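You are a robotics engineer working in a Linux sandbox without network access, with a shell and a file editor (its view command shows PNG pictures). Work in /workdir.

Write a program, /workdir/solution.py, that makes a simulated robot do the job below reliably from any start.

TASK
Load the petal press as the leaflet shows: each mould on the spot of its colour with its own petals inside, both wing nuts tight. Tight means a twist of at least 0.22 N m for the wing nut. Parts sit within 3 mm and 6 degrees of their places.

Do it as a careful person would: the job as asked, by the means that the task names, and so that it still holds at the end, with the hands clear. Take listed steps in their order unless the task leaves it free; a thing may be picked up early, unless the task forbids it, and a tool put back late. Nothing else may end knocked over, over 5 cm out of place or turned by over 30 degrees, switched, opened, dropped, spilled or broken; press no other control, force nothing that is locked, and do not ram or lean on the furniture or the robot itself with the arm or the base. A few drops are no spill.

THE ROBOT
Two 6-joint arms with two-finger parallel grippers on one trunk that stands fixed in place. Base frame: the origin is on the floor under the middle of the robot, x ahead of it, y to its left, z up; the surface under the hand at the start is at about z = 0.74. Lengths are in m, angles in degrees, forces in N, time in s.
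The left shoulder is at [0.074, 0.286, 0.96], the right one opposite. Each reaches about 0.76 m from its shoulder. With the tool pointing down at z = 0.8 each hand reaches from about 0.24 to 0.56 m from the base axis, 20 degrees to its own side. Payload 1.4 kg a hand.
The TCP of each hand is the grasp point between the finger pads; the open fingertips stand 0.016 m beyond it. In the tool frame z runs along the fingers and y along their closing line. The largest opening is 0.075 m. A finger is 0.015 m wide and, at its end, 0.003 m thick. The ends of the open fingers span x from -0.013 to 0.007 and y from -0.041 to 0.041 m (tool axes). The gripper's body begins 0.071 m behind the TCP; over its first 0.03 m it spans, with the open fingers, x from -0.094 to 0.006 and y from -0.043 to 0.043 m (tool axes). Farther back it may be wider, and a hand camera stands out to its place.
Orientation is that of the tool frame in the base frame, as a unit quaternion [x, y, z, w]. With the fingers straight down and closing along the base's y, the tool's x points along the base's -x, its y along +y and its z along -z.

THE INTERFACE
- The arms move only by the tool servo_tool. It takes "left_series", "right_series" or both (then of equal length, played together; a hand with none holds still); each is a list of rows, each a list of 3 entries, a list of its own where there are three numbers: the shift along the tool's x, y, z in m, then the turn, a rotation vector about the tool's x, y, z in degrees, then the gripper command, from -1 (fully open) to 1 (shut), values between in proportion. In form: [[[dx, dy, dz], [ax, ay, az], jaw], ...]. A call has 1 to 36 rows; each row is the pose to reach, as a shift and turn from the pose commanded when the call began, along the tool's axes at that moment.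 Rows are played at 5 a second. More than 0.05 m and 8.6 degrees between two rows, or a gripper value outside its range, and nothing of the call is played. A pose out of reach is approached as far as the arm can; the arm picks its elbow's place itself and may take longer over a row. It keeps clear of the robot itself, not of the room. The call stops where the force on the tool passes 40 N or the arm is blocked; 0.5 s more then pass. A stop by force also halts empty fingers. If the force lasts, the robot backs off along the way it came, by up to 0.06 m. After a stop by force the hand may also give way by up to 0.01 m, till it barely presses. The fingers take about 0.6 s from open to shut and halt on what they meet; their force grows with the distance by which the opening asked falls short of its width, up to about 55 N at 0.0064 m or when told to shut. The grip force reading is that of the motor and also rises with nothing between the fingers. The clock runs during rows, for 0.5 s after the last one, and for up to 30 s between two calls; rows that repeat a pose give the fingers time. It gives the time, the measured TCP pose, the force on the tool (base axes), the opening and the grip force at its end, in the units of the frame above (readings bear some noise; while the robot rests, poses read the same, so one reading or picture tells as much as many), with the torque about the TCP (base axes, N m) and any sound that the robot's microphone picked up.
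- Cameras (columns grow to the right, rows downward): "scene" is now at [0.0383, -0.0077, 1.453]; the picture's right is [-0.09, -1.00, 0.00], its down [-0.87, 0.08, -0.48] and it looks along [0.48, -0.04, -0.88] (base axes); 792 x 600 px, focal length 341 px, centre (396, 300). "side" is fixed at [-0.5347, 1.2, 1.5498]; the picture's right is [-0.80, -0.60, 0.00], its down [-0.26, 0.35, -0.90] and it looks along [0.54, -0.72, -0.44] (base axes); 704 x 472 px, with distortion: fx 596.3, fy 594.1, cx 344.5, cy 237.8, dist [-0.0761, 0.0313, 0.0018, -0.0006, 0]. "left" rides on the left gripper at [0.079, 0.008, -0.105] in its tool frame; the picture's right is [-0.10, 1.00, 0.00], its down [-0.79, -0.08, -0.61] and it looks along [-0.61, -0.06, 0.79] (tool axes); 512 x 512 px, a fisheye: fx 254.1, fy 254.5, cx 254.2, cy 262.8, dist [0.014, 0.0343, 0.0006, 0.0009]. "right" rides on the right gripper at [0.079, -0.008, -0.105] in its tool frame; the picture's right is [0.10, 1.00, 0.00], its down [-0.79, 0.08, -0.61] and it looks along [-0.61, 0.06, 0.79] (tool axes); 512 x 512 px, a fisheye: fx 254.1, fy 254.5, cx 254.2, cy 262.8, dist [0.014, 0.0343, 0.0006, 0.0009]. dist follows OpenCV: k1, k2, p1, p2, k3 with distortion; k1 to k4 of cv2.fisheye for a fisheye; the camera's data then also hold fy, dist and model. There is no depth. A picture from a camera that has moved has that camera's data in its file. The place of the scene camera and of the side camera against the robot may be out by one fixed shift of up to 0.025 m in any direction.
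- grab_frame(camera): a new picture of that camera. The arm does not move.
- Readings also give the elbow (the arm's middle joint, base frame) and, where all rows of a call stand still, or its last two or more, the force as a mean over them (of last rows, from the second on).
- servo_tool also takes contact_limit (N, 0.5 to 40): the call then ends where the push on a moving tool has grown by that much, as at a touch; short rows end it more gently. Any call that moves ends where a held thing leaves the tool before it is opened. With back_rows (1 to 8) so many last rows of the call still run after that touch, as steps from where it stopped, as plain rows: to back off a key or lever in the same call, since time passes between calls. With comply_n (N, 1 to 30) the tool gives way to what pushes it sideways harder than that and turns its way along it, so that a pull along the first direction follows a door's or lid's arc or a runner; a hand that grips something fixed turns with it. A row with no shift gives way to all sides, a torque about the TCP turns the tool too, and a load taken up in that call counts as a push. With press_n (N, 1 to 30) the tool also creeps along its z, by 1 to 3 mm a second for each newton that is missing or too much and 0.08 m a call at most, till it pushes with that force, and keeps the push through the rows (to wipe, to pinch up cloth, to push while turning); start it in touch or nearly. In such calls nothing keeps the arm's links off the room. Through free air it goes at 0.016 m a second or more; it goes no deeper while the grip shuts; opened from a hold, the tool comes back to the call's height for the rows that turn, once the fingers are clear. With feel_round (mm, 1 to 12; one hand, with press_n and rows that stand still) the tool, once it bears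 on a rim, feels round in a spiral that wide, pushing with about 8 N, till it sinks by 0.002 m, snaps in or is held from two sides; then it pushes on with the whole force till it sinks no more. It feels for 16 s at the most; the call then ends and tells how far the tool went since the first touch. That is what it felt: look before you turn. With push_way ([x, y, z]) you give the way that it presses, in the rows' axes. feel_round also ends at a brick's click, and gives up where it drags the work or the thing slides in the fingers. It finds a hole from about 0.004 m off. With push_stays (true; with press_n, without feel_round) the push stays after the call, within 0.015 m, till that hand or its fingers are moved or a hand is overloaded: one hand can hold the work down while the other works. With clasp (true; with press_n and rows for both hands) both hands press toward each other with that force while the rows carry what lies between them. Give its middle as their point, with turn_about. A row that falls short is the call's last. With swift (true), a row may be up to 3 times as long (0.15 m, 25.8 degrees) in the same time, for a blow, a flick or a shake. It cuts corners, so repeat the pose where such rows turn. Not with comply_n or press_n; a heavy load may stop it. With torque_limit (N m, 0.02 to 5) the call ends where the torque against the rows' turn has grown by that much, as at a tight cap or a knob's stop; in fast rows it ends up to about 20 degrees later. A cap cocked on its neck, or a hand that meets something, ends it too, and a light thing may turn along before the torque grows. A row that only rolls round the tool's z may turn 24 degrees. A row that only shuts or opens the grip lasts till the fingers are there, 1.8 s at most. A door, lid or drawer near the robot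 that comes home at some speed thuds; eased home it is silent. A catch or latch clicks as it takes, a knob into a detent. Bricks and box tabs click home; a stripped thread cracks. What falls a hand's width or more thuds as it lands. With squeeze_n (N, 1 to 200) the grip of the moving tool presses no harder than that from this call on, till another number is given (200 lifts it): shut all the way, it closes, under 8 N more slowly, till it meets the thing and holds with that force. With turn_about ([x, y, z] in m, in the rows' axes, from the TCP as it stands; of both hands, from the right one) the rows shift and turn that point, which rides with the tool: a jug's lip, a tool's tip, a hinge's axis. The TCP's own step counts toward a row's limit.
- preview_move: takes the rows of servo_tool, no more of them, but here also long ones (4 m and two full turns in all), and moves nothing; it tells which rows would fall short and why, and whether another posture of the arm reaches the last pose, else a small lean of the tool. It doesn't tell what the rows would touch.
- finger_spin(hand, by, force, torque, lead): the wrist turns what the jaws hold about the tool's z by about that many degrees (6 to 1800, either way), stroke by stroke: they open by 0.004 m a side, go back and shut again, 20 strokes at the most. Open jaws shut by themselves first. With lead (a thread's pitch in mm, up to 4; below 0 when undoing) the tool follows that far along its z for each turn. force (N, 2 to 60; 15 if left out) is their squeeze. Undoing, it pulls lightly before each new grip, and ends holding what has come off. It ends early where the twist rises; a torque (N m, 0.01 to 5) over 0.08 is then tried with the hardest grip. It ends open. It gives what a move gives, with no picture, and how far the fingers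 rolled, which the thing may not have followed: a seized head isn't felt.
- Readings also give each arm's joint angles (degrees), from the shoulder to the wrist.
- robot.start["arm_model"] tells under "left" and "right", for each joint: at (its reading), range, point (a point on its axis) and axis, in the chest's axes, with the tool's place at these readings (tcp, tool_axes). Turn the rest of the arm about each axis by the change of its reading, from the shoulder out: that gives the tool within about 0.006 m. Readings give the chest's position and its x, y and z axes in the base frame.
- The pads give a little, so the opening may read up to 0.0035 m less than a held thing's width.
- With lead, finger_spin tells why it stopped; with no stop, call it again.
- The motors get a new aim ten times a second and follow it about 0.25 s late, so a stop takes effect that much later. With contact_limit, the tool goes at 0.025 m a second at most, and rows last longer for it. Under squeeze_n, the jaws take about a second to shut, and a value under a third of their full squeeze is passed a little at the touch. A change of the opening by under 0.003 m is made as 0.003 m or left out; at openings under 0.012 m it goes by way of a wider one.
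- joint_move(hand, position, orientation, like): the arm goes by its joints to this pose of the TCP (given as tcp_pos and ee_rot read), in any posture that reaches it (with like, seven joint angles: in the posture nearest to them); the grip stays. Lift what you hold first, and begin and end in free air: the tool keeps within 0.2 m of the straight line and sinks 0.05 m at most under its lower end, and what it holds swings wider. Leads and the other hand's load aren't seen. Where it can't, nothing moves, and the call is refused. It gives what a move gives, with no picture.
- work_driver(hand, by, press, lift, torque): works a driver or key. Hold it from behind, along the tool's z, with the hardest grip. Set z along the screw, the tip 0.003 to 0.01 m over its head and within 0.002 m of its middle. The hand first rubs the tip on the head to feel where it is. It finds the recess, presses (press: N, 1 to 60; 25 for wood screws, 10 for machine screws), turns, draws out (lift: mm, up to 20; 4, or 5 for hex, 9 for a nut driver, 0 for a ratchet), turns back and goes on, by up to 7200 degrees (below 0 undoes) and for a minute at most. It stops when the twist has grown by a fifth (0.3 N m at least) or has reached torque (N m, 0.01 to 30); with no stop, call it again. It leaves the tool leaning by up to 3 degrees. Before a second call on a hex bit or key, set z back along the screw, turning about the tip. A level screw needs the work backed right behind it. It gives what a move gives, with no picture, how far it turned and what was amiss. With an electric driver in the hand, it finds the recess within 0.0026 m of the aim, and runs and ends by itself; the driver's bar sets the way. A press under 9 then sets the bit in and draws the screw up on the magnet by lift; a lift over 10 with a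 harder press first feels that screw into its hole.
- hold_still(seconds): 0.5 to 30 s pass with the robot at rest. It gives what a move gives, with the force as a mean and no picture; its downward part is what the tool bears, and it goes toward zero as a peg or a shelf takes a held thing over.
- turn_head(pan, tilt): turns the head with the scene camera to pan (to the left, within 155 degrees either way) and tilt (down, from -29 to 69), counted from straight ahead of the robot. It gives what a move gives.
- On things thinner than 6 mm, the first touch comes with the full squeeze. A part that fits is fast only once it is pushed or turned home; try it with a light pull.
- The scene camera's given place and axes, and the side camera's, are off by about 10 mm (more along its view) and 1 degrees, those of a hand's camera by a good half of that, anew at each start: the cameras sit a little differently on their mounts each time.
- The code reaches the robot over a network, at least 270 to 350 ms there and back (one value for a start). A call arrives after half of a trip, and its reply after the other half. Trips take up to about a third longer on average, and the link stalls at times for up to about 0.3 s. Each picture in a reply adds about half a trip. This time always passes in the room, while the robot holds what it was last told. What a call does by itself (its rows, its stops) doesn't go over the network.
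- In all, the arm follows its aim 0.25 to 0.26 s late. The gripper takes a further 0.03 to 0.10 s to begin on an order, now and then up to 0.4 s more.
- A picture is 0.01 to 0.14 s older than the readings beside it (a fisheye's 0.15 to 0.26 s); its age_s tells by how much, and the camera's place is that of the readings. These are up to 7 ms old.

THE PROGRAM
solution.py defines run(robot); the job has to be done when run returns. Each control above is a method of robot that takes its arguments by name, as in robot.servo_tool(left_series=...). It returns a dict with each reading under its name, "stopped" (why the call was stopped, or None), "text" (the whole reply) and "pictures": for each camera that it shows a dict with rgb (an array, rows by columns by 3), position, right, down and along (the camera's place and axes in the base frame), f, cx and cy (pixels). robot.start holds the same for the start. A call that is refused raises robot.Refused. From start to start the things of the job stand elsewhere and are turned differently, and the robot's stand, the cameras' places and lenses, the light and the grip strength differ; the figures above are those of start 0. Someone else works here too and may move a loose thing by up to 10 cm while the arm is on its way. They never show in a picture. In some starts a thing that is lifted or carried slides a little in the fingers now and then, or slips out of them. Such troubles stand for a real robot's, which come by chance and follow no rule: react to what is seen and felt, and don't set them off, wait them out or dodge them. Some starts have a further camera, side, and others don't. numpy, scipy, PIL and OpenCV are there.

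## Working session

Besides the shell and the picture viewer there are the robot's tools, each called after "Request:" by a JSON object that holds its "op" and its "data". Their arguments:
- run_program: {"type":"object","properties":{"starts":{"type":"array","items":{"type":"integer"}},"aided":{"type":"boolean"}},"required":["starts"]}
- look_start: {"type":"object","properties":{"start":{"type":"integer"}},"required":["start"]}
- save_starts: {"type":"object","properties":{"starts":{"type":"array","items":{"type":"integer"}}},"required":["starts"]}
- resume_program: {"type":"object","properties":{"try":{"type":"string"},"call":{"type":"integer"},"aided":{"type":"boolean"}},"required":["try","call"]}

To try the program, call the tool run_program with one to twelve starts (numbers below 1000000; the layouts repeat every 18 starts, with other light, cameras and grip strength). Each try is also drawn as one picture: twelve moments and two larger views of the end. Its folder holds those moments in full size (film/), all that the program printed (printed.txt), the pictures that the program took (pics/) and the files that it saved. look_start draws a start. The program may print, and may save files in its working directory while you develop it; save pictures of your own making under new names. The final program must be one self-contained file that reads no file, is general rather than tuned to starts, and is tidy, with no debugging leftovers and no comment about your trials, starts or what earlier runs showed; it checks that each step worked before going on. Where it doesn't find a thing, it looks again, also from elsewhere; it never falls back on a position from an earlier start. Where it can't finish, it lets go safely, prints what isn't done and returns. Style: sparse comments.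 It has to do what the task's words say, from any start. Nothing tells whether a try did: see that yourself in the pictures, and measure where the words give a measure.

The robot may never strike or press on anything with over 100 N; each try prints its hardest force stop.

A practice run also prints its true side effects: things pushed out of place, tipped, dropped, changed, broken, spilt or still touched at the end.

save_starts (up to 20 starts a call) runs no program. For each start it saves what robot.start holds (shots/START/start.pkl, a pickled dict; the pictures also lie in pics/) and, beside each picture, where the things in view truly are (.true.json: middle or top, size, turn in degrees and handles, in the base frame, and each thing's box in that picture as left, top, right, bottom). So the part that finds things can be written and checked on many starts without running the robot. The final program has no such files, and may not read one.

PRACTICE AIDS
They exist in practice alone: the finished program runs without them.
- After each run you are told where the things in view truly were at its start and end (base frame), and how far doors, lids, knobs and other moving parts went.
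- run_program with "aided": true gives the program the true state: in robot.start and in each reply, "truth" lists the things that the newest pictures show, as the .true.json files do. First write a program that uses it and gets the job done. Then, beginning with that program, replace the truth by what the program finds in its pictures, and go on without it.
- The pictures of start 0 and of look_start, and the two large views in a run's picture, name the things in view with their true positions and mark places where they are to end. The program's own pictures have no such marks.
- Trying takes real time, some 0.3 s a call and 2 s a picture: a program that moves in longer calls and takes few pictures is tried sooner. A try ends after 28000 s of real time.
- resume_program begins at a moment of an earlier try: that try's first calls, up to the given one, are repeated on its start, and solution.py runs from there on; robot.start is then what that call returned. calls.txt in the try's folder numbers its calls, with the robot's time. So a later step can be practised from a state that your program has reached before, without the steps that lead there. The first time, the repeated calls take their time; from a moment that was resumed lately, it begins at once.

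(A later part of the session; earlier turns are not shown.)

```bash
cd /workdir && cat src/find.py src/arm.py src/bench.py
```

```text
# ---------------------------------------------------------------- finding parts anywhere on the table

CELL = 2 * MM
CORNER = np.array([0.12, -0.78])
CELLS = (330, 730)


def cell_of(P):
    index = np.clip(np.rint((P[..., :2] - CORNER) / CELL).astype(int), 0, np.array(CELLS) - 1)
    return index[..., 0], index[..., 1]


def hue(colour):
    c = np.log(np.asarray(colour, np.float32) + 8)
    return c[..., 0] - c[..., 1], c[..., 1] - c[..., 2], c[..., 0] * 0.4 + c[..., 1] * 0.6


def disc(radius):
    return cv2.getStructuringElement(cv2.MORPH_ELLIPSE, (2 * round(radius / CELL) + 1,) * 2)


def opened(mask, radius):
    return cv2.morphologyEx(mask.astype(np.uint8), cv2.MORPH_OPEN, disc(radius)) > 0


def distance_from(mask):
    return cv2.distanceTransform((~mask).astype(np.uint8), cv2.DIST_L2, 5) * CELL


def probes(body):
    """Groups of (points on the part in mm, paint, weight) that tell it from its surroundings; the first is central."""
    centre, paint = np.zeros((1, 2)), body.paint
    rim = np.r_[MOULD, (MOULD + np.roll(MOULD, 1, 0)) / 2]
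    if body.kind == "base":
        spots = [(centre + (PITCH * (k - 1.5), 0), colour, 0.2) for k, colour in enumerate(PAIRS)]
        return [(centre, paint, 0.0), (grid((-136, -110, -50, 0, 50, 110, 136), (-35, 35)), paint, 1), *spots]
    if body.kind == "bar":
        return [(centre + (STUD, 0), "hole", 0.5), (centre - (STUD, 0), "hole", 0.5),
                (grid((-136, -110, -70, -25, 25, 70, 110, 136), (-8, 8)), "wood", 1)]
    if body.kind == "lid":
        return [(centre, paint, -0.3), (rim * 0.75, paint, 1), (rim * 1.4, paint, -0.7), (centre, PAIRS[paint], 0.3)]
    if body.kind == "lower":
        return [(centre, paint, 0.1), (rim * 0.75, paint, 1), (rim * 1.4, paint, -0.7),
                (circle(4, 0, 3, 4), PAIRS[paint], -1)]
    if body.kind == "petal":
        return [(centre, paint, 0.1), (PETALS[paint] * 0.8, paint, 1), (PETALS[paint] * 1.5, paint, -0.7)]
    inside, outside = {"sleeve": (5, 27), "washer": (8, 19), "nut": (6, 27)}[body.kind]
    return [(centre, paint, 0.0), (circle(inside, n=8), paint, 1), (circle(outside, n=12), paint, -1),
            (circle(outside, n=12), "wood", 0.3)]


class Top:
    """A picture laid flat on the table."""
    LEVEL = TABLE + 12 * MM

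    def __init__(self, view):
        self.view, self.eye, self.maps = view, view.pose[:3, 3].copy(), {}
        P = at(grid(*map(np.arange, CELLS)) * CELL + CORNER, self.LEVEL).reshape(*CELLS, 3)
        uv = view.lens.project(apply(inv(view.pose), P).astype(np.float32))
        self.shown = view.lens.shows(uv)
        self.hue = hue(sample(view.image, uv))

    def like(self, paint):
        if paint not in self.maps:
            light = self.hue[2]
            if paint == "hole":
                ring = disc(10 * MM) - np.pad(disc(8 * MM), 1)
                value = cv2.dilate(np.clip((cv2.erode(light, ring) - light) / 0.7, 0, 1), disc(6 * MM))
            elif paint == "black":
                value = np.clip((math.log(105) - light) / 0.3, 0, 1) * (1 - self.like("brass") * (light > math.log(70)))
            else:
                wanted, wood = hue(PAINTS[paint]), hue(PAINTS["wood"])
                apart = math.hypot(wanted[0] - wood[0], wanted[1] - wood[1])
                off = np.hypot(self.hue[0] - wanted[0], self.hue[1] - wanted[1]) / max(0.16, 0.45 * apart)
                dim = (light - wanted[2]) / (0.75 if paint == "brass" else 0.55)
                value = 1 / (1 + np.square(np.square(off)) + np.square(np.square(dim)))
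            self.maps[paint] = (value * self.shown).astype(np.float32)
        return self.maps[paint]

    def moved(self, P, z):
        """Points slid along their lines of sight to a height."""
        return self.eye + (P - self.eye) * (z - self.eye[2]) / (P[..., 2:] - self.eye[2])

    def covered(self, things):
        mask = np.zeros(CELLS, np.uint8)
        for shape, T in things:
            for _, corners, _ in shape.solids:
                outline = np.stack(cell_of(self.moved(apply(T, corners), self.LEVEL))[::-1], -1)
                cv2.fillConvexPoly(mask, cv2.convexHull(outline.astype(np.int32)), 1)
        return mask > 0

    def guesses(self, body, area, count):
        groups = probes(body)
        first = cv2.blur(self.like(groups[0][1]), ({"bar": 11, "lid": 19}.get(body.kind, 7),) * 2) * area
        if body.kind == "bar":
            first *= first >= cv2.dilate(first, disc(10 * MM))
        else:
            first[1::2] = first[:, 1::2] = 0
        seeds = np.argwhere(first > 0.25)
        turns = {"base": 120, "bar": 360, "lid": 12, "lower": 12, "petal": 24}.get(body.kind, 1)
        yaws = np.arange(turns) * 2 * math.pi / turns
        R = rot_axis(2, yaws)[:, :2, :2]
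        pad = 140
        flat_seeds = (seeds + pad) @ (CELLS[1] + 2 * pad, 1)
        score = np.zeros((len(seeds), turns), np.float32)
        for points, paint, weight in groups:
            like = np.pad(self.like(paint), pad).ravel()
            for p in (points - groups[0][0]) * MM / CELL:
                offset = np.rint(R @ p).astype(int) @ (CELLS[1] + 2 * pad, 1)
                score += weight / len(points) * like[flat_seeds[:, None] + offset]
        found = []
        while len(found) < count and score.size and score.max() > 0.25:
            i, k = np.unravel_index(score.argmax(), score.shape)
            xy = seeds[i] * CELL + CORNER - R[k] @ groups[0][0][0] * MM
            found.append((score[i, k] / sum(max(g[2], 0) for g in groups), np.r_[xy, self.LEVEL], yaws[k]))
            score[norm(seeds - seeds[i]) * CELL < 24 * MM] = 0
        return [f for f in found if f[0] > found[0][0] - 0.3]

    def find(self, body, area, others, floors=(TABLE,)):
        """The best match of a part as (score, pose)."""
        best = (0.0, None)
        for colour, P, yaw in self.guesses(body, area & ~self.covered(others), 4):
            for floor in floors:
                x, y, _ = self.moved(P, floor + HEIGHT[body.kind] * MM * (0.5 if body.kind == "sleeve" else 0.8))
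                fit, T = best_turn(self.view, body, flat(x, y, floor, yaw), others)
                best = max(best, (0.7 * fit + 0.3 * colour, T), key=lambda b: b[0])
        return best


def snap(view, shape, T, others, reach, swing):
    """Slides and turns a level part until its edges meet the picture's."""
    pixel = norm(view.pose[:3, 3] - T[:3, 3]) / view.lens.f[0]
    score = 0.0
    for step in (max(1.6 * pixel, reach / 4), 0.6 * pixel):
        edges = view.edges([(shape, T)], others, np.clip(shape.radius / pixel / 9, 1, 10))
        if len(edges) < 10:
            return 0.0, T
        turn = max(step / shape.radius, swing / 4)
        trials = grid(span(reach, step), span(reach, step), [0], [0], [0], span(swing, turn))
        fits = view.sweep(edges, [T], T[:3, 3], trials, max(1.2, 0.9 * step / pixel))
        score, x = fits.max(), trials[fits.argmax()]
        T = pose(rot(x[3:]) @ T[:3, :3], T[:3, 3] + x[:3])
        reach, swing = step, min(swing, turn)
    return score, T


def best_turn(view, body, T, others):
    turns, swing = {"base": (1, 3), "bar": (1, 1.5), "lid": (8, 22), "lower": (8, 22), "petal": (6, 25),
                    "nut": (6, 15)}.get(body.kind, (1, 0))
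    period = math.pi if body.kind == "nut" else 2 * math.pi
    return max((snap(view, body.shape, T @ flat(0, 0, 0, period * k / turns), others, 7 * MM, swing * DEG)
                for k in range(turns)), key=lambda s: s[0])


# ---------------------------------------------------------------- the arms

class Trouble(Exception):
    """A step did not work out; the caller looks again and tries anew."""


class Arm:
    """Works in true poses: the differences from the motors' readings are learnt from the hand's pictures."""
    FRICTION = np.radians([0.22, 0.7, -0.55, 0.65, 0.55, 0.42])
    STIFFNESS = np.array([80, 80, 80, 10, 10, 10.0])
    SHAKE = [a * (-1) ** i for i, a in enumerate(np.linspace(3, 1, 10))] + [0]
    OFFSET, PLAY, TOOL, ROOT, SAG = slice(0, 6), slice(6, 12), slice(12, 18), slice(18, 21), slice(21, 25)
    FINGERS = [(side, finger_shape(side), finger_shape(side, 1.0)) for side in (1, -1)]
    SKIN = np.array([2.1, 0.2, -4]) * MM
    PALM = palm_shape()
    WIDE = 0.075

    def __init__(self, world, robot, name):
        self.world, self.robot, self.name = world, robot, name
        self.chain = Chain(1 if name == "left" else -1)
        self.ready, self.rest = (np.radians([swing * self.chain.side, -5, 110, 75, 0, 0]) for swing in (0, 75))
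        self.at = world.claim(self, 25)
        self.theta = np.zeros(25)
        world.reset(self.at, np.r_[np.radians([0.7, 0.9, 1.2, 2.4, 1.8, 1.6] + [0.13] * 6), sigmas(0.7, 1.2, 0.4, 0.4),
                                   0.012, 0.005, 0.005, np.radians([0.6, 0.8, 1, 0.4])])
        self.goal = None
        self.bias = np.zeros(6)
        self.opening, self.holding, self.parked, self.adrift = self.WIDE, None, False, True
        self.camera = Body(world, name + " camera")
        self.fingers = [Body(world, "finger", "finger", shape) for _, shape, _ in self.FINGERS]
        self.screens = [(f[2], finger) for f, finger in zip(self.FINGERS, self.fingers)] + [(self.PALM, self)]
        self.q = self.chain.joints(robot.start[name + "_joint angles"])
        self.read(robot.start)
        mount = inv(self.chain.fk(self.q)) @ camera_pose(robot.start["pictures"][name])
        self.camera.put(self.pose() @ mount, sigmas(4.5, 4.5, 0.4, 0.4), self)

    def errors(self, q, theta):
        fore = q[..., 1] + q[..., 2]
        load = np.stack([np.sin(q[..., 1]) + 0.75 * np.sin(fore) - 1.1, np.sin(fore) - 0.8,
                         np.sin(fore + q[..., 3]), np.sin(q[..., 4])], -1)
        error = np.zeros_like(q) + theta[self.OFFSET] + theta[self.PLAY]
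        error[..., 1:5] += load * theta[self.SAG]
        return error

    def pose(self, x=None, q=None):
        theta = self.theta if x is None else self.theta + x[self.at]
        q = self.q if q is None else q
        return shifted(self.chain.fk(q + self.errors(q, theta)) @ twist(theta[self.TOOL]), theta[self.ROOT])

    def link(self):
        J, R = self.chain.jacobian(self.q + self.errors(self.q, self.theta)), self.pose()[:3, :3]
        own = J @ np.array([self.errors(self.q, e) for e in np.eye(25)]).T
        own[:, self.TOOL] = np.kron(np.eye(2), R)
        own[:3, self.ROOT] = np.eye(3)
        L = np.zeros((6, len(self.world.P)))
        L[:, self.at] = own
        return L

    def absorb(self, x):
        self.theta += x[self.at]

    def solve(self, T):
        """The readings at which the tool truly has these poses, and their margin to the joints' limits."""
        q = self.chain.ik(shifted(T, -self.theta[self.ROOT]) @ inv(twist(self.theta[self.TOOL])))[0]
        q = q - self.errors(q - self.errors(q, self.theta), self.theta)
        return q, self.chain.margin(q)

    def near(self, T, margin=2 * DEG):
        """Joint angles for a pose, leant and drawn in as little as the arm's reach asks."""
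        out = unit((T[:3, 3] - self.chain.root) * (1, 1, 0))
        steps = grid(np.radians(np.arange(-30, 42, 1.5)), np.arange(0, 0.2, 0.01))
        steps = steps[np.argsort(abs(steps[:, 0]) + 12 * steps[:, 1], kind="stable")]
        leans = Rotation.from_rotvec(steps[:, :1] * np.cross(out, UP)).as_matrix()
        q, room = self.solve(pose(leans @ T[:3, :3], T[:3, 3] - steps[:, 1:] * out))
        q[:, 5] = np.clip(q[:, 5], self.chain.LOW[5] + 1.01 * margin, self.chain.HIGH[5] - 1.01 * margin)
        fits = np.nonzero(self.chain.margin(q) >= margin)[0]
        if not len(fits):
            raise Trouble("out of reach")
        return q[fits[0]]

    def read(self, reply):
        """Fuses the rounded readings of joints, tool and elbow into finer joint angles."""
        self.reply, name = reply, self.name
        q = self.chain.joints(reply[name + "_joint angles"])
        T, points, axes = self.chain.frames(q)
        J, elbow = self.chain.jacobian(q), np.zeros((3, 6))
        elbow[:, :2] = np.cross(axes[:2], points[2] - points[:2]).T
        turn = rotvec(Rotation.from_quat(reply[name + "_ee_rot"]).as_matrix() @ T[:3, :3].T)
        A = np.r_[np.eye(6) / 5, J[:3], J[3:] / 8, elbow / 2]
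        b = np.r_[np.zeros(6), reply[name + "_tcp_pos"] - T[:3, 3], turn / 8, (reply[name + "_elbow"] - points[2]) / 2]
        q = q + np.linalg.lstsq(A, b, rcond=None)[0]
        travel, self.q = norm(q - self.q), q
        self.world.fade(self.at[self.PLAY], 0.7 * math.exp(-travel / 0.3), 0.13 * DEG)
        self.world.loosen(self.at[self.ROOT], 0.3 * MM * math.sqrt(travel))
        self.width = reply[name + "_width"]
        for (side, _, _), finger in zip(self.FINGERS, self.fingers):
            finger.put(self.pose() @ pose(p=self.SKIN + (0, side * self.width / 2, 0)), 1e-5 + np.eye(6)[1] * 1e-4, self)

    def anchor(self, q):
        """A move by the joints, after which the commanded pose is known exactly."""
        T = self.chain.fk(q)
        reply = self.robot.joint_move(hand=self.name, position=T[:3, 3].tolist(),
                                      orientation=Rotation.from_matrix(T[:3, :3]).as_quat().tolist())
        self.read(reply)
        self.goal, self.adrift = (self.q, True) if reply["stopped"] else (q, False)

    def play(self, path, pace=0.04, **options):
        """Runs through joint poses; an entry may be a (pose, opening) pair."""
        steps, last = [], self.goal
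        for entry in path:
            q, self.opening = entry if isinstance(entry, tuple) else (entry, self.opening)
            for n in range(1, 500):
                qs = np.linspace(last, q, n + 1)
                Ts = np.array([self.chain.fk(v) for v in qs])
                D = inv(Ts[:-1]) @ Ts[1:]
                if norm(D[:, :3, 3]).max() < pace and norm(rotvec(D[:, :3, :3])).max() < 8.3 * DEG:
                    break
            steps += [(v, T, self.opening) for v, T in zip(qs[1:], Ts[1:])]
            last = q
        self.parked = False
        for k in range(0, len(steps), 36):
            start, rows = inv(self.chain.fk(self.goal)), []
            for _, T, opening in steps[k:k + 36]:
                x = untwist(start @ T)
                rows.append([x[:3].tolist(), np.degrees(x[3:]).tolist(), float(np.clip(1 - 2 * opening / self.WIDE, -1, 1))])
            reply = self.robot.servo_tool(**{self.name + "_series": rows}, **options)
            self.read(reply)
            self.goal = steps[k + len(rows) - 1][0]
            if reply["stopped"]:
                self.goal, self.adrift = self.q, True
                raise Trouble("the %s arm stopped: %s" % (self.name, reply["stopped"]))
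            if "out of reach" in reply["text"]:
                self.anchor(self.goal)

    def settle(self, path):
        """Ends a move by rocking the joints out of their friction, so that they come to rest where they should."""
        self.play([q - self.bias for q in path + [path[-1] + a * self.FRICTION for a in self.SHAKE]])
        note("rest", np.degrees(self.q - path[-1]), (self.pose() - self.pose(q=path[-1]))[:3, 3] / MM)
        self.bias += 0.35 * np.clip(self.q - path[-1], -0.5 * DEG, 0.5 * DEG)

    def glide(self, T, step=6 * MM, press=0.0):
        """Straight up or down to a pose, with a push at the end if asked."""
        height = self.pose()[2, 3] - T[2, 3]
        heights = np.linspace(height, 0, int(abs(height) / step) + 3)[1:]
        path = self.led([self.near(raised(T, h), 0.0) for h in heights])
        self.play(path + [path[-1] + self.strain(path[-1], T[:3, 3], f) for f in np.linspace(0, press, 2 + int(press))])

    def rise(self, height):
        self.glide(raised(self.pose(), height))

    def jaws(self, opening, **options):
        """Opens or shuts the fingers with the arm slack where it stands."""
        self.play([self.q - self.bias] * 2 + [(self.q - self.bias, opening)] * 3, **options)

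    def rates(self, q, point):
        """The twist of a point that rides on the tool, per unit of each joint."""
        return lever(self.chain.jacobian(q + self.errors(q, self.theta)), self.pose(q=q)[:3, 3], point)

    def strain(self, q, point, force, torque=0.0):
        """How far the soft joints have to be aimed beyond q to press down and to twist about the vertical."""
        return self.rates(q, point).T @ (0, 0, -force, 0, 0, torque) / self.STIFFNESS

    def led(self, path):
        """Aims each joint ahead by its friction, so that a steady move follows the path."""
        speed = np.gradient(np.array([self.q, *path]), axis=0)[1:]
        return list(path + abs(self.FRICTION) * np.clip(speed / (0.08 * DEG), -1, 1) - self.bias)


# ---------------------------------------------------------------- looking

class Bench:
    def __init__(self, robot):
        self.robot, self.world = robot, World()
        self.arms = [Arm(self.world, robot, name) for name in ("left", "right")]
        self.head = Body(self.world, "head camera")
        self.parts = []
        self.base = self.add("base", "base", base_shape(), "slate")
        self.lids = [self.add(c + " lid", "lid", lid_shape(c), c) for c in PAIRS]
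        self.lowers = [self.add(c + " lower mould", "lower", lower_shape(c), c) for c in PAIRS]
        self.bar = self.add("clamp bar", "bar", bar_shape(), "beech")
        self.petals = [self.add(c + " petals", "petal", petal_shape(c), c) for c in PAIRS.values()]
        self.sleeves, self.washers, self.nuts = (
            [self.add("%s %d" % (kind, i), kind, shape, paint) for i in (1, 2)] for kind, shape, paint in (
                ("sleeve", ring_shape(9, HEIGHT["sleeve"], "black").done(), "black"),
                ("washer", ring_shape(11.6, HEIGHT["washer"], "steel").done(), "steel"),
                ("nut", nut_shape(), "brass")))
        self.board = Body(self.world, "petal board", "board", board_shape())
        self.table = self.from_edge = self.from_tall = None

    def add(self, name, kind, shape, paint):
        self.parts.append(Body(self.world, name, kind, shape, paint))
        return self.parts[-1]

    def things(self, without=()):
        return [(b.shape, b.pose()) for b in self.parts if b.known and b not in without]

    def picture(self, camera):
        return View(self.robot.grab_frame(camera=camera)["pictures"][camera])

    def map_table(self, top):
        _, label, stats, _ = cv2.connectedComponentsWithStats(opened(top.like("wood") > 0.6, 4 * MM).astype(np.uint8))
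        wood = label == 1 + stats[1:, cv2.CC_STAT_AREA].argmax()
        self.table = distance_from(distance_from(wood) > 0.065) > 0.062

    def map_clutter(self, top):
        ours = top.covered([(b.shape, b.pose()) for b in (*self.parts, self.board) if b.known])
        clutter = (top.like("wood") < 0.5) & (distance_from(ours) > 6 * MM)
        pale = (top.hue[2] > math.log(110)) & (top.hue[0] < 0.2) & (top.hue[1] < 0.3)
        self.from_edge = distance_from(opened(clutter, 4 * MM))
        tall = np.maximum.accumulate(opened(clutter & pale, 8 * MM) & (np.arange(CELLS[0]) > 80)[:, None])
        self.from_tall = distance_from(tall) - np.cumsum(tall, 0) * CELL
        ends = np.where(self.table, np.arange(CELLS[0])[:, None], 0).max(0)[100:-100]
        self.wall = CORNER[0] + np.percentile(ends, 80) * CELL + 10 * MM

    def on_map(self, P):
        """Where the table below these points lay in the head's first picture."""
        P = apply(self.mapped @ inv(self.head.pose()), P * (1, 1, 0) + TABLE * UP) - self.mapped[:3, 3]
        return self.mapped[:3, 3] + P * (Top.LEVEL - self.mapped[2, 3]) / P[..., 2:]

    def seek(self, top, body, least):
        floors = (TABLE + 16 * MM,) if body.kind == "petal" and not self.board.known else (TABLE,)
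        score, T = top.find(body, self.table, self.things([body]), floors)
        note("seek", body.name, round(score, 2), None if T is None else show(T))
        if score > least:
            body.put(T, sigmas(2, 0.05, 0.05, 0.05 if body.kind in ("sleeve", "washer") else 0.2 / body.shape.radius))
            body.sure = False
        return score > least

    def survey(self):
        """Looks over the whole table with the head; the arms have to be out of the way."""
        view = self.picture("scene")
        if self.head.known:
            self.track(view, self.head, [], [])
            for b in self.parts:
                b.known &= not (b.missed() and b.parent is None)
        else:
            self.head.put(view.pose, sigmas(0.01, 0.01, 0.001, 0.001))
        top = Top(view)
        first = self.table is None
        if first:
            self.map_table(top)
        for b in self.parts:
            if not b.known:
                self.seek(top, b, 0.55)
        self.track(view, self.head, [], [])
        if first:
            self.place_board()
            self.map_clutter(top)
            self.doubt_head()

    def place_board(self):
        stacks = [(b.pose(), x) for b, x in zip(self.petals, (-26, 78, -78, 26)) if b.known]
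        if len(stacks) > 1:
            way, centre = np.polyfit([x * MM for _, x in stacks], [T[:2, 3] for T, _ in stacks], 1)
            self.board.put(flat(*centre, TABLE, math.atan2(way[1], way[0])), sigmas(1.5, 0.05, 0.05, 1))

    def doubt_head(self):
        """All that the head has found shares the error of the head camera's place."""
        eye, own = self.head.pose()[:3, 3], self.head.link()[:, self.head.at]
        F = np.zeros((len(self.world.P), 6))
        F[self.head.at] = np.eye(6)
        for b in (*self.parts, self.board):
            if b.known:
                T = b.pose()
                shift, sight = lever(own, eye, T[:3, 3])[:3], T[:3, 3] - eye
                F[b.at[:3]] = T[:3, :3].T @ (shift - np.outer(sight / sight[2], shift[2]))
                F[b.at[5]] = own[5]
        self.world.P += F * sigmas(14, 18, 0.9, 0.9) ** 2 @ F.T
        self.mapped = self.head.pose()

    def track(self, view, camera, fingers, screens, held=None):
        """Updates the world from one picture and tells whether the picture agreed with it."""
        eye = camera.pose()[:3, 3]
        scale = {b: view.lens.f[0] / norm(b.pose()[:3, 3] - eye) for b in self.parts if b.known}
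        bodies = [b for b in scale if camera is self.head or scale[b] > 550]
        fixed = [b for b in bodies if b is not held]
        match = Match(self.world, view, camera, bodies, screens)
        if fingers:
            match.search(fingers, 3)
        if fixed:
            match.search(fixed, 8)
            match.fit(fixed + fingers, 7, (4, 3, 2.5, 2, 1.6, 1.3))
        for b in bodies:
            doubt = np.sqrt(self.world.P[b.at, b.at]) * np.repeat((1, b.shape.radius), 3)
            if not b.sure and scale[b] > 900 and self.in_view(view, b, screens) > 0.9:
                view.pose = camera.pose(match.x)
                others = [(o.shape, o.pose(match.x)) for o in bodies if o is not b]
                fit, T = best_turn(view, b, b.pose(match.x), others + [(s, n.pose(match.x)) for s, n in screens])
                if fit > 0.55:
                    b.local = b.local @ twist(match.x[b.at]) @ inv(b.pose(match.x)) @ T @ inv(twist(match.x[b.at]))
                    b.sure = scale[b] > 1300
            elif doubt.max() * scale[b] > 1:
                match.search([b], 3, rounds=3)
        agreed = match.fit(bodies + fingers, 4 if view.lens.k is not None else 2)
        if any(b.missed() for b in bodies):
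            agreed = match.fit([b for b in bodies + fingers if not b.missed()])
        note("track", camera.name, round(agreed, 2), "missed:", [(b.name, int(b.seen), round(float(b.support), 2)) for b in bodies if b.missed()])
        self.world.absorb(match.x, match.P)
        view.pose = camera.pose()
        for b in fixed:
            self.world.loosen(b.at, sigmas(0.08, 0.005, 0.005, 0.003 / b.shape.radius))
        record(self, view, screens)
        return agreed > 0.5

    def in_view(self, view, body, screens):
        """The share of a part that is in the picture and not behind the hand."""
        P = apply(body.pose(), body.shape.rows[::5, :3])
        free = view.lens.shows(view.pixels(P))
        if screens:
            free &= cast(view.pose[:3, 3], P, [(s, node.pose()) for s, node in screens])[0] > 1
        return free.mean()

    def look(self, arm):
        view = self.picture(arm.name)
        self.track(view, arm.camera, [] if arm.holding else arm.fingers, arm.screens, arm.holding)
        return view
```

```bash
cd /workdir && cat src/plan.py
```

```text
# ---------------------------------------------------------------- choosing grips and ways

# In mm: the fingertips over a part's foot, its seat over the plate, and where it starts to engage over its seat.
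TIP_HEIGHT = {"lower": 7.0, "petal": 2.0, "lid": 3.5, "sleeve": 20.0, "bar": 3.0, "washer": 0.8, "nut": 1.5}
SEAT = {"lower": 0.0, "petal": 12.0, "lid": 19.0, "sleeve": 0.0, "bar": 34.0, "washer": 48.0, "nut": 54.0}
ENTRY = {"lower": 5.0, "petal": 3.5, "lid": 7.4, "sleeve": 68.6, "bar": 34.6, "washer": 20.6, "nut": 14.6}
ROUND = ("sleeve", "washer")
NUT_HOLDS = [(0, 0, k * math.pi / 2, 37.5 if k % 2 else 16, 0.5 * (k % 2)) for k in range(4)]
LEANS = np.radians([-40, -30, -20, -10, 0, 8, 16, 23, 30, 36, 42, 48])


class Grip:
    """The tool's pose on a part: the fingers close level, and lean about their closing line."""

    def __init__(self, body, x, y, turn, width, cost, lean):
        half, tip = (FRONT - BACK) / 2, TIP_HEIGHT[body.kind]
        overlap = HEIGHT[body.kind] - tip
        R = rot_axis(1, -lean) @ DOWN
        along = np.clip(2 * half * math.sin(lean) / overlap, -1, 1) * (half - 2.5)
        G = pose(R, -R @ ((FRONT + BACK) / 2 + along, 0, TIP - overlap / 3) * MM)
        G[2, 3] += tip * MM - apply(G, np.array([(FRONT, 0, TIP), (BACK, 0, TIP)]) * MM)[:, 2].min()
        self.pose = flat(x * MM, y * MM, 0, turn) @ G
        self.width, self.lean, self.cost = width * MM, lean, cost


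def holds_of(body):
    """Where the fingers may take a part: x, y, turn, width and cost."""
    if body.kind in (*ROUND, "nut"):
        return [(0, 0, 0, {"sleeve": 18, "washer": 23.5, "nut": 16}[body.kind], 0)]
    if body.kind == "bar":
        return [(x, 0, 0, 32, abs(x + 15) / 40) for x in (0, -20, -45)]
    outline = PETALS[body.paint] if body.kind == "petal" else MOULD
    width, length = np.ptp(outline, axis=0)
    waist = outline[outline[:, 0].argmax(), 1] if body.kind == "petal" else -2
    return [(0, waist, k * math.pi / 2, width, 0.7) if k % 2 else (0, 0, k * math.pi / 2, length, 0) for k in range(4)]


def twins(body, T, seated=False):
    """The poses that look the same, or serve the same on the press."""
    count = 24 if body.kind in ROUND or (seated and body.kind == "nut") else 2 if body.kind in ("bar", "nut") else 1
    return T @ pose(rot_axis(2, np.arange(count) * 2 * math.pi / count))


def hand_points():
    """Balls that cover the hand: centres, radii and the finger that each rides on."""
    rows = [(*p, 0.05 * d, side) for side in (1, -1) for d in (0, 4, 9, 16, 27, 42, 60, 80)
            for p in finger_section(d, side, 0, 3 + d // 16)[0 if d in (0, 27) else 3 + d // 16:]]
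    rows += [(*p, 11, 0) for p in grid(np.linspace(-86, 0, 6), np.linspace(-38, 38, 5), [-78])]
    rows += [(*p, 11, 0) for p in grid((-86, 0), (-45, 45), [-105])]
    rows += [(*p, 8, 0) for p in at(circle(34, -44, 0, 6), -190)]
    rows += [(*p, 14, 0) for p in grid((70, 92), (-16, 0, 16), (-120, -100))]
    rows = np.array(rows, float)
    return rows[:, :3] * MM, rows[:, 3] * MM, rows[:, 4]


class Room:
    """Distances to everything but one part; the hand comes straight down, so only the gap sideways counts."""
    POINTS, RADII, SIDES = hand_points()
    AMPLE = 15 * MM

    def __init__(self, bench, without=None):
        self.bench, self.blocks = bench, []
        for b in (*bench.parts, bench.board):
            for _, corners, _ in b.shape.solids if b.known and b is not without else ():
                P = apply(b.pose(), corners)
                self.blocks.append((P[:, :2].min(0), P.max(0), ConvexHull(P[:, :2]).equations))

    def gaps(self, P, radii):
        mapped = self.bench.on_map(P)
        gap = np.minimum.reduce([self.bench.from_tall[cell_of(mapped)] + 0.3 * (P[..., 2] - TABLE) - 8 * MM,
                                 self.bench.wall - mapped[..., 0], P[..., 0] - 0.15])
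        low = P[..., 2] - radii
        gap[low < TABLE] = -1
        least, most = P.reshape(-1, 3).min(0) - 0.03, P.reshape(-1, 3).max(0) + 0.03
        for lo, hi, sides in self.blocks:
            if (hi > least).all() and (lo < most[:2]).all():
                near = (low < hi[2]) & (abs(P[..., :2] - (lo + hi[:2]) / 2) < (hi[:2] - lo) / 2 + 0.03).all(-1)
                gap[near] = np.minimum(gap[near], (P[near][:, :2] @ sides[:, :2].T + sides[:, 2]).max(-1))
        return np.minimum((gap - radii).min(-1), self.AMPLE)

    def hand(self, T, opening):
        P = self.POINTS + np.multiply.outer(np.zeros(len(T)) + opening, self.SIDES)[..., None] * (0, 0.5, 0)
        return self.gaps(P @ np.swapaxes(T[:, :3, :3], 1, 2) + T[:, None, :3, 3], self.RADII)

    def part(self, body, T):
        P = body.shape.rows[::4, :3]
        return self.gaps(P @ np.swapaxes(T[:, :3, :3], 1, 2) + T[:, None, :3, 3] + 0.2 * MM * UP, 0.0)


class Move:
    def __init__(self, body, arm, grip, start, end, cost, final):
        self.body, self.arm, self.grip, self.start, self.end = body, arm, grip, start, end
        self.cost, self.final = cost, final


class Planner:
    DETOUR = 3.0

    def __init__(self, bench, body, holds=None):
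        self.bench, self.body, self.room = bench, body, Room(bench, body)
        self.grips = [Grip(body, *hold, lean) for hold in holds or holds_of(body) for lean in LEANS]
        self.G = np.array([g.pose for g in self.grips])
        self.widths, self.leans = np.array([(g.width, g.lean) for g in self.grips]).T

    def costs(self, arm, poses, seating=False, check=True):
        """The cost of each grip (columns) on the part at each pose (rows)."""
        T = poses[:, None] @ self.G
        rise = (ENTRY[self.body.kind] * seating + 6) * MM
        margin = np.minimum(arm.solve(T)[1], arm.solve(shifted(T, rise * UP))[1])
        lean = np.where(self.leans > 0, self.leans, -0.8 * self.leans) / DEG
        cost = (lean / (20 if seating else 30)) ** 2 + (5 * DEG / np.maximum(margin, DEG)) ** 2
        cost = cost + (seating * np.array([g.cost for g in self.grips]))
        cost[margin < 2.5 * DEG] = np.inf
        i, k = np.nonzero(cost < np.inf)
        if check and len(i):
            gap = self.room.hand(shifted(T[i, k], 2.5 * MM * UP), self.widths[k] + (3 if seating else 9) * MM) / MM
            cost[i, k] += np.where(gap > 0.5, 8 / (0.5 + np.maximum(gap, 0)), np.inf)
        return cost

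    def spots(self):
        """Free level places on the table, for a change of grip or of hand."""
        P = grid(np.arange(0.24, 0.56, 0.02), np.arange(-0.4, 0.41, 0.02), [TABLE + 0.5 * MM])
        reach = min(norm(self.body.shape.corners[:, :2]).max(), 0.035)
        free = self.bench.from_edge[cell_of(self.bench.on_map(P))] > reach + 8 * MM
        P = P[free & (self.room.gaps(P[:, None] + at(np.r_[circle(reach), circle(reach / 2)], 0), 0.0) > 4 * MM)]
        turns = rot_axis(2, np.arange(12) * math.pi / 6)
        return pose(turns, P[:, None] * (1, 1, 0) + TABLE * UP)

    def plan(self, seat):
        arms = self.bench.arms
        starts, ends = twins(self.body, self.body.pose()), twins(self.body, seat, True)
        picks = np.array([self.costs(arm, starts) for arm in arms])
        places = np.array([self.costs(arm, ends, True) for arm in arms])
        if self.body.kind == "nut":
            places = np.max([np.roll(places, k, 1) for k in range(5)], 0)
        total = picks.min(1) + places.min(1)
        a, k = np.unravel_index(total.argmin(), total.shape)
        best = Move(self.body, arms[a], self.grips[k], starts[picks[a, :, k].argmin()], ends[places[a, :, k].argmin()],
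                    total.min(), True)
        if best.cost > picks.min() + places.min() + self.DETOUR + 1:
            best = self.detour(starts, picks, places, best)
        return best

    def detour(self, starts, picks, places, best):
        arms, spots = self.bench.arms, self.spots()
        if not len(spots):
            return best
        rough = np.array([self.costs(arm, spots.reshape(-1, 4, 4), check=False) for arm in arms])
        put, take = ((rough + c.min(1)[:, None]).min((0, 2)).reshape(-1, 12) for c in (picks, places))
        alike = min(12, len(starts))
        take = np.tile(take.reshape(len(spots), alike, -1).min(1), alike)
        hope = (put + take).ravel() + self.DETOUR
        for n in np.argsort(hope)[:60:3]:
            T = spots.reshape(-1, 4, 4)[n]
            if hope[n] + 1 >= best.cost:
                break
            if self.room.part(self.body, T[None])[0] < 4 * MM:
                continue
            put = picks.min(1) + [self.costs(arm, T[None])[0] for arm in arms]
            take = places.min(1) + [self.costs(arm, twins(self.body, T)).min(0) for arm in arms]
            if put.min() + take.min() + self.DETOUR < best.cost:
                a, k = np.unravel_index(put.argmin(), put.shape)
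                best = Move(self.body, arms[a], self.grips[k], starts[picks[a, :, k].argmin()], T,
                            put.min() + take.min() + self.DETOUR, False)
        return best

    def orbit(self, seat):
        """An arm, and tool poses about the nut's seat that take the shut fingertips clockwise round its hub."""
        tips = np.array([p for depth in (0, 3, 6, 9) for side in (1, -1) for p in finger_section(depth, side, 0.7)]) * MM
        best = (np.inf, None, None)
        for yaw, lean in grid(np.radians(np.arange(0, 360, 15)), LEANS[2:-2]):
            R = rot_axis(2, yaw) @ rot_axis(1, -lean) @ DOWN
            V = tips @ R.T
            ring = (circle(10.5 * MM)[:, None] - V[:, :2]).reshape(-1, 2)
            ring = ring[ConvexHull(ring).vertices[::-1]]
            ring = np.r_[ring, ring[:1]]
            along = np.r_[0, np.cumsum(norm(np.diff(ring, axis=0)))]
            ring = np.stack([np.interp(np.arange(27) / 27 * along[-1], along, c) for c in ring.T], -1)
            T = pose(R, at(ring, 11 * MM - V[:, 2].min()))
            for arm in self.bench.arms:
                margin = arm.solve(shifted(np.r_[T, raised(T, 0.03)], seat))[1].min()
                cost = (lean / DEG / 20) ** 2 + (8 * DEG / margin) ** 2 + 0.5 * arm.parked
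                if margin > 2 * DEG and cost < best[0]:
                    gap = self.room.hand(shifted(T[::3], seat + 6 * MM * UP), 0.0).min()
                    best = min(best, (cost + 0.03 / max(gap, 1e-5), arm, T), key=lambda b: b[0])
        if best[0] > 100:
            raise Trouble("found no way round " + self.body.name)
        return best[1:]

    def wrench(self):
        """An arm, a grip on the nut as it stands, and how far it can then be turned."""
        angles = np.radians(np.arange(0, 91, 10))
        poses = self.body.pose() @ pose(rot_axis(2, -angles))
        costs = np.maximum.accumulate([self.costs(arm, poses, True) for arm in self.bench.arms], 1)
        room = (costs < np.inf).sum(1)
        total = costs[:, 2] + 6 / np.maximum(room, 1)
        a, k = np.unravel_index(total.argmin(), total.shape)
        if total[a, k] == np.inf:
            raise Trouble("found no grip to tighten " + self.body.name)
        return self.bench.arms[a], self.grips[k], angles[room[a, k] - 1]
```

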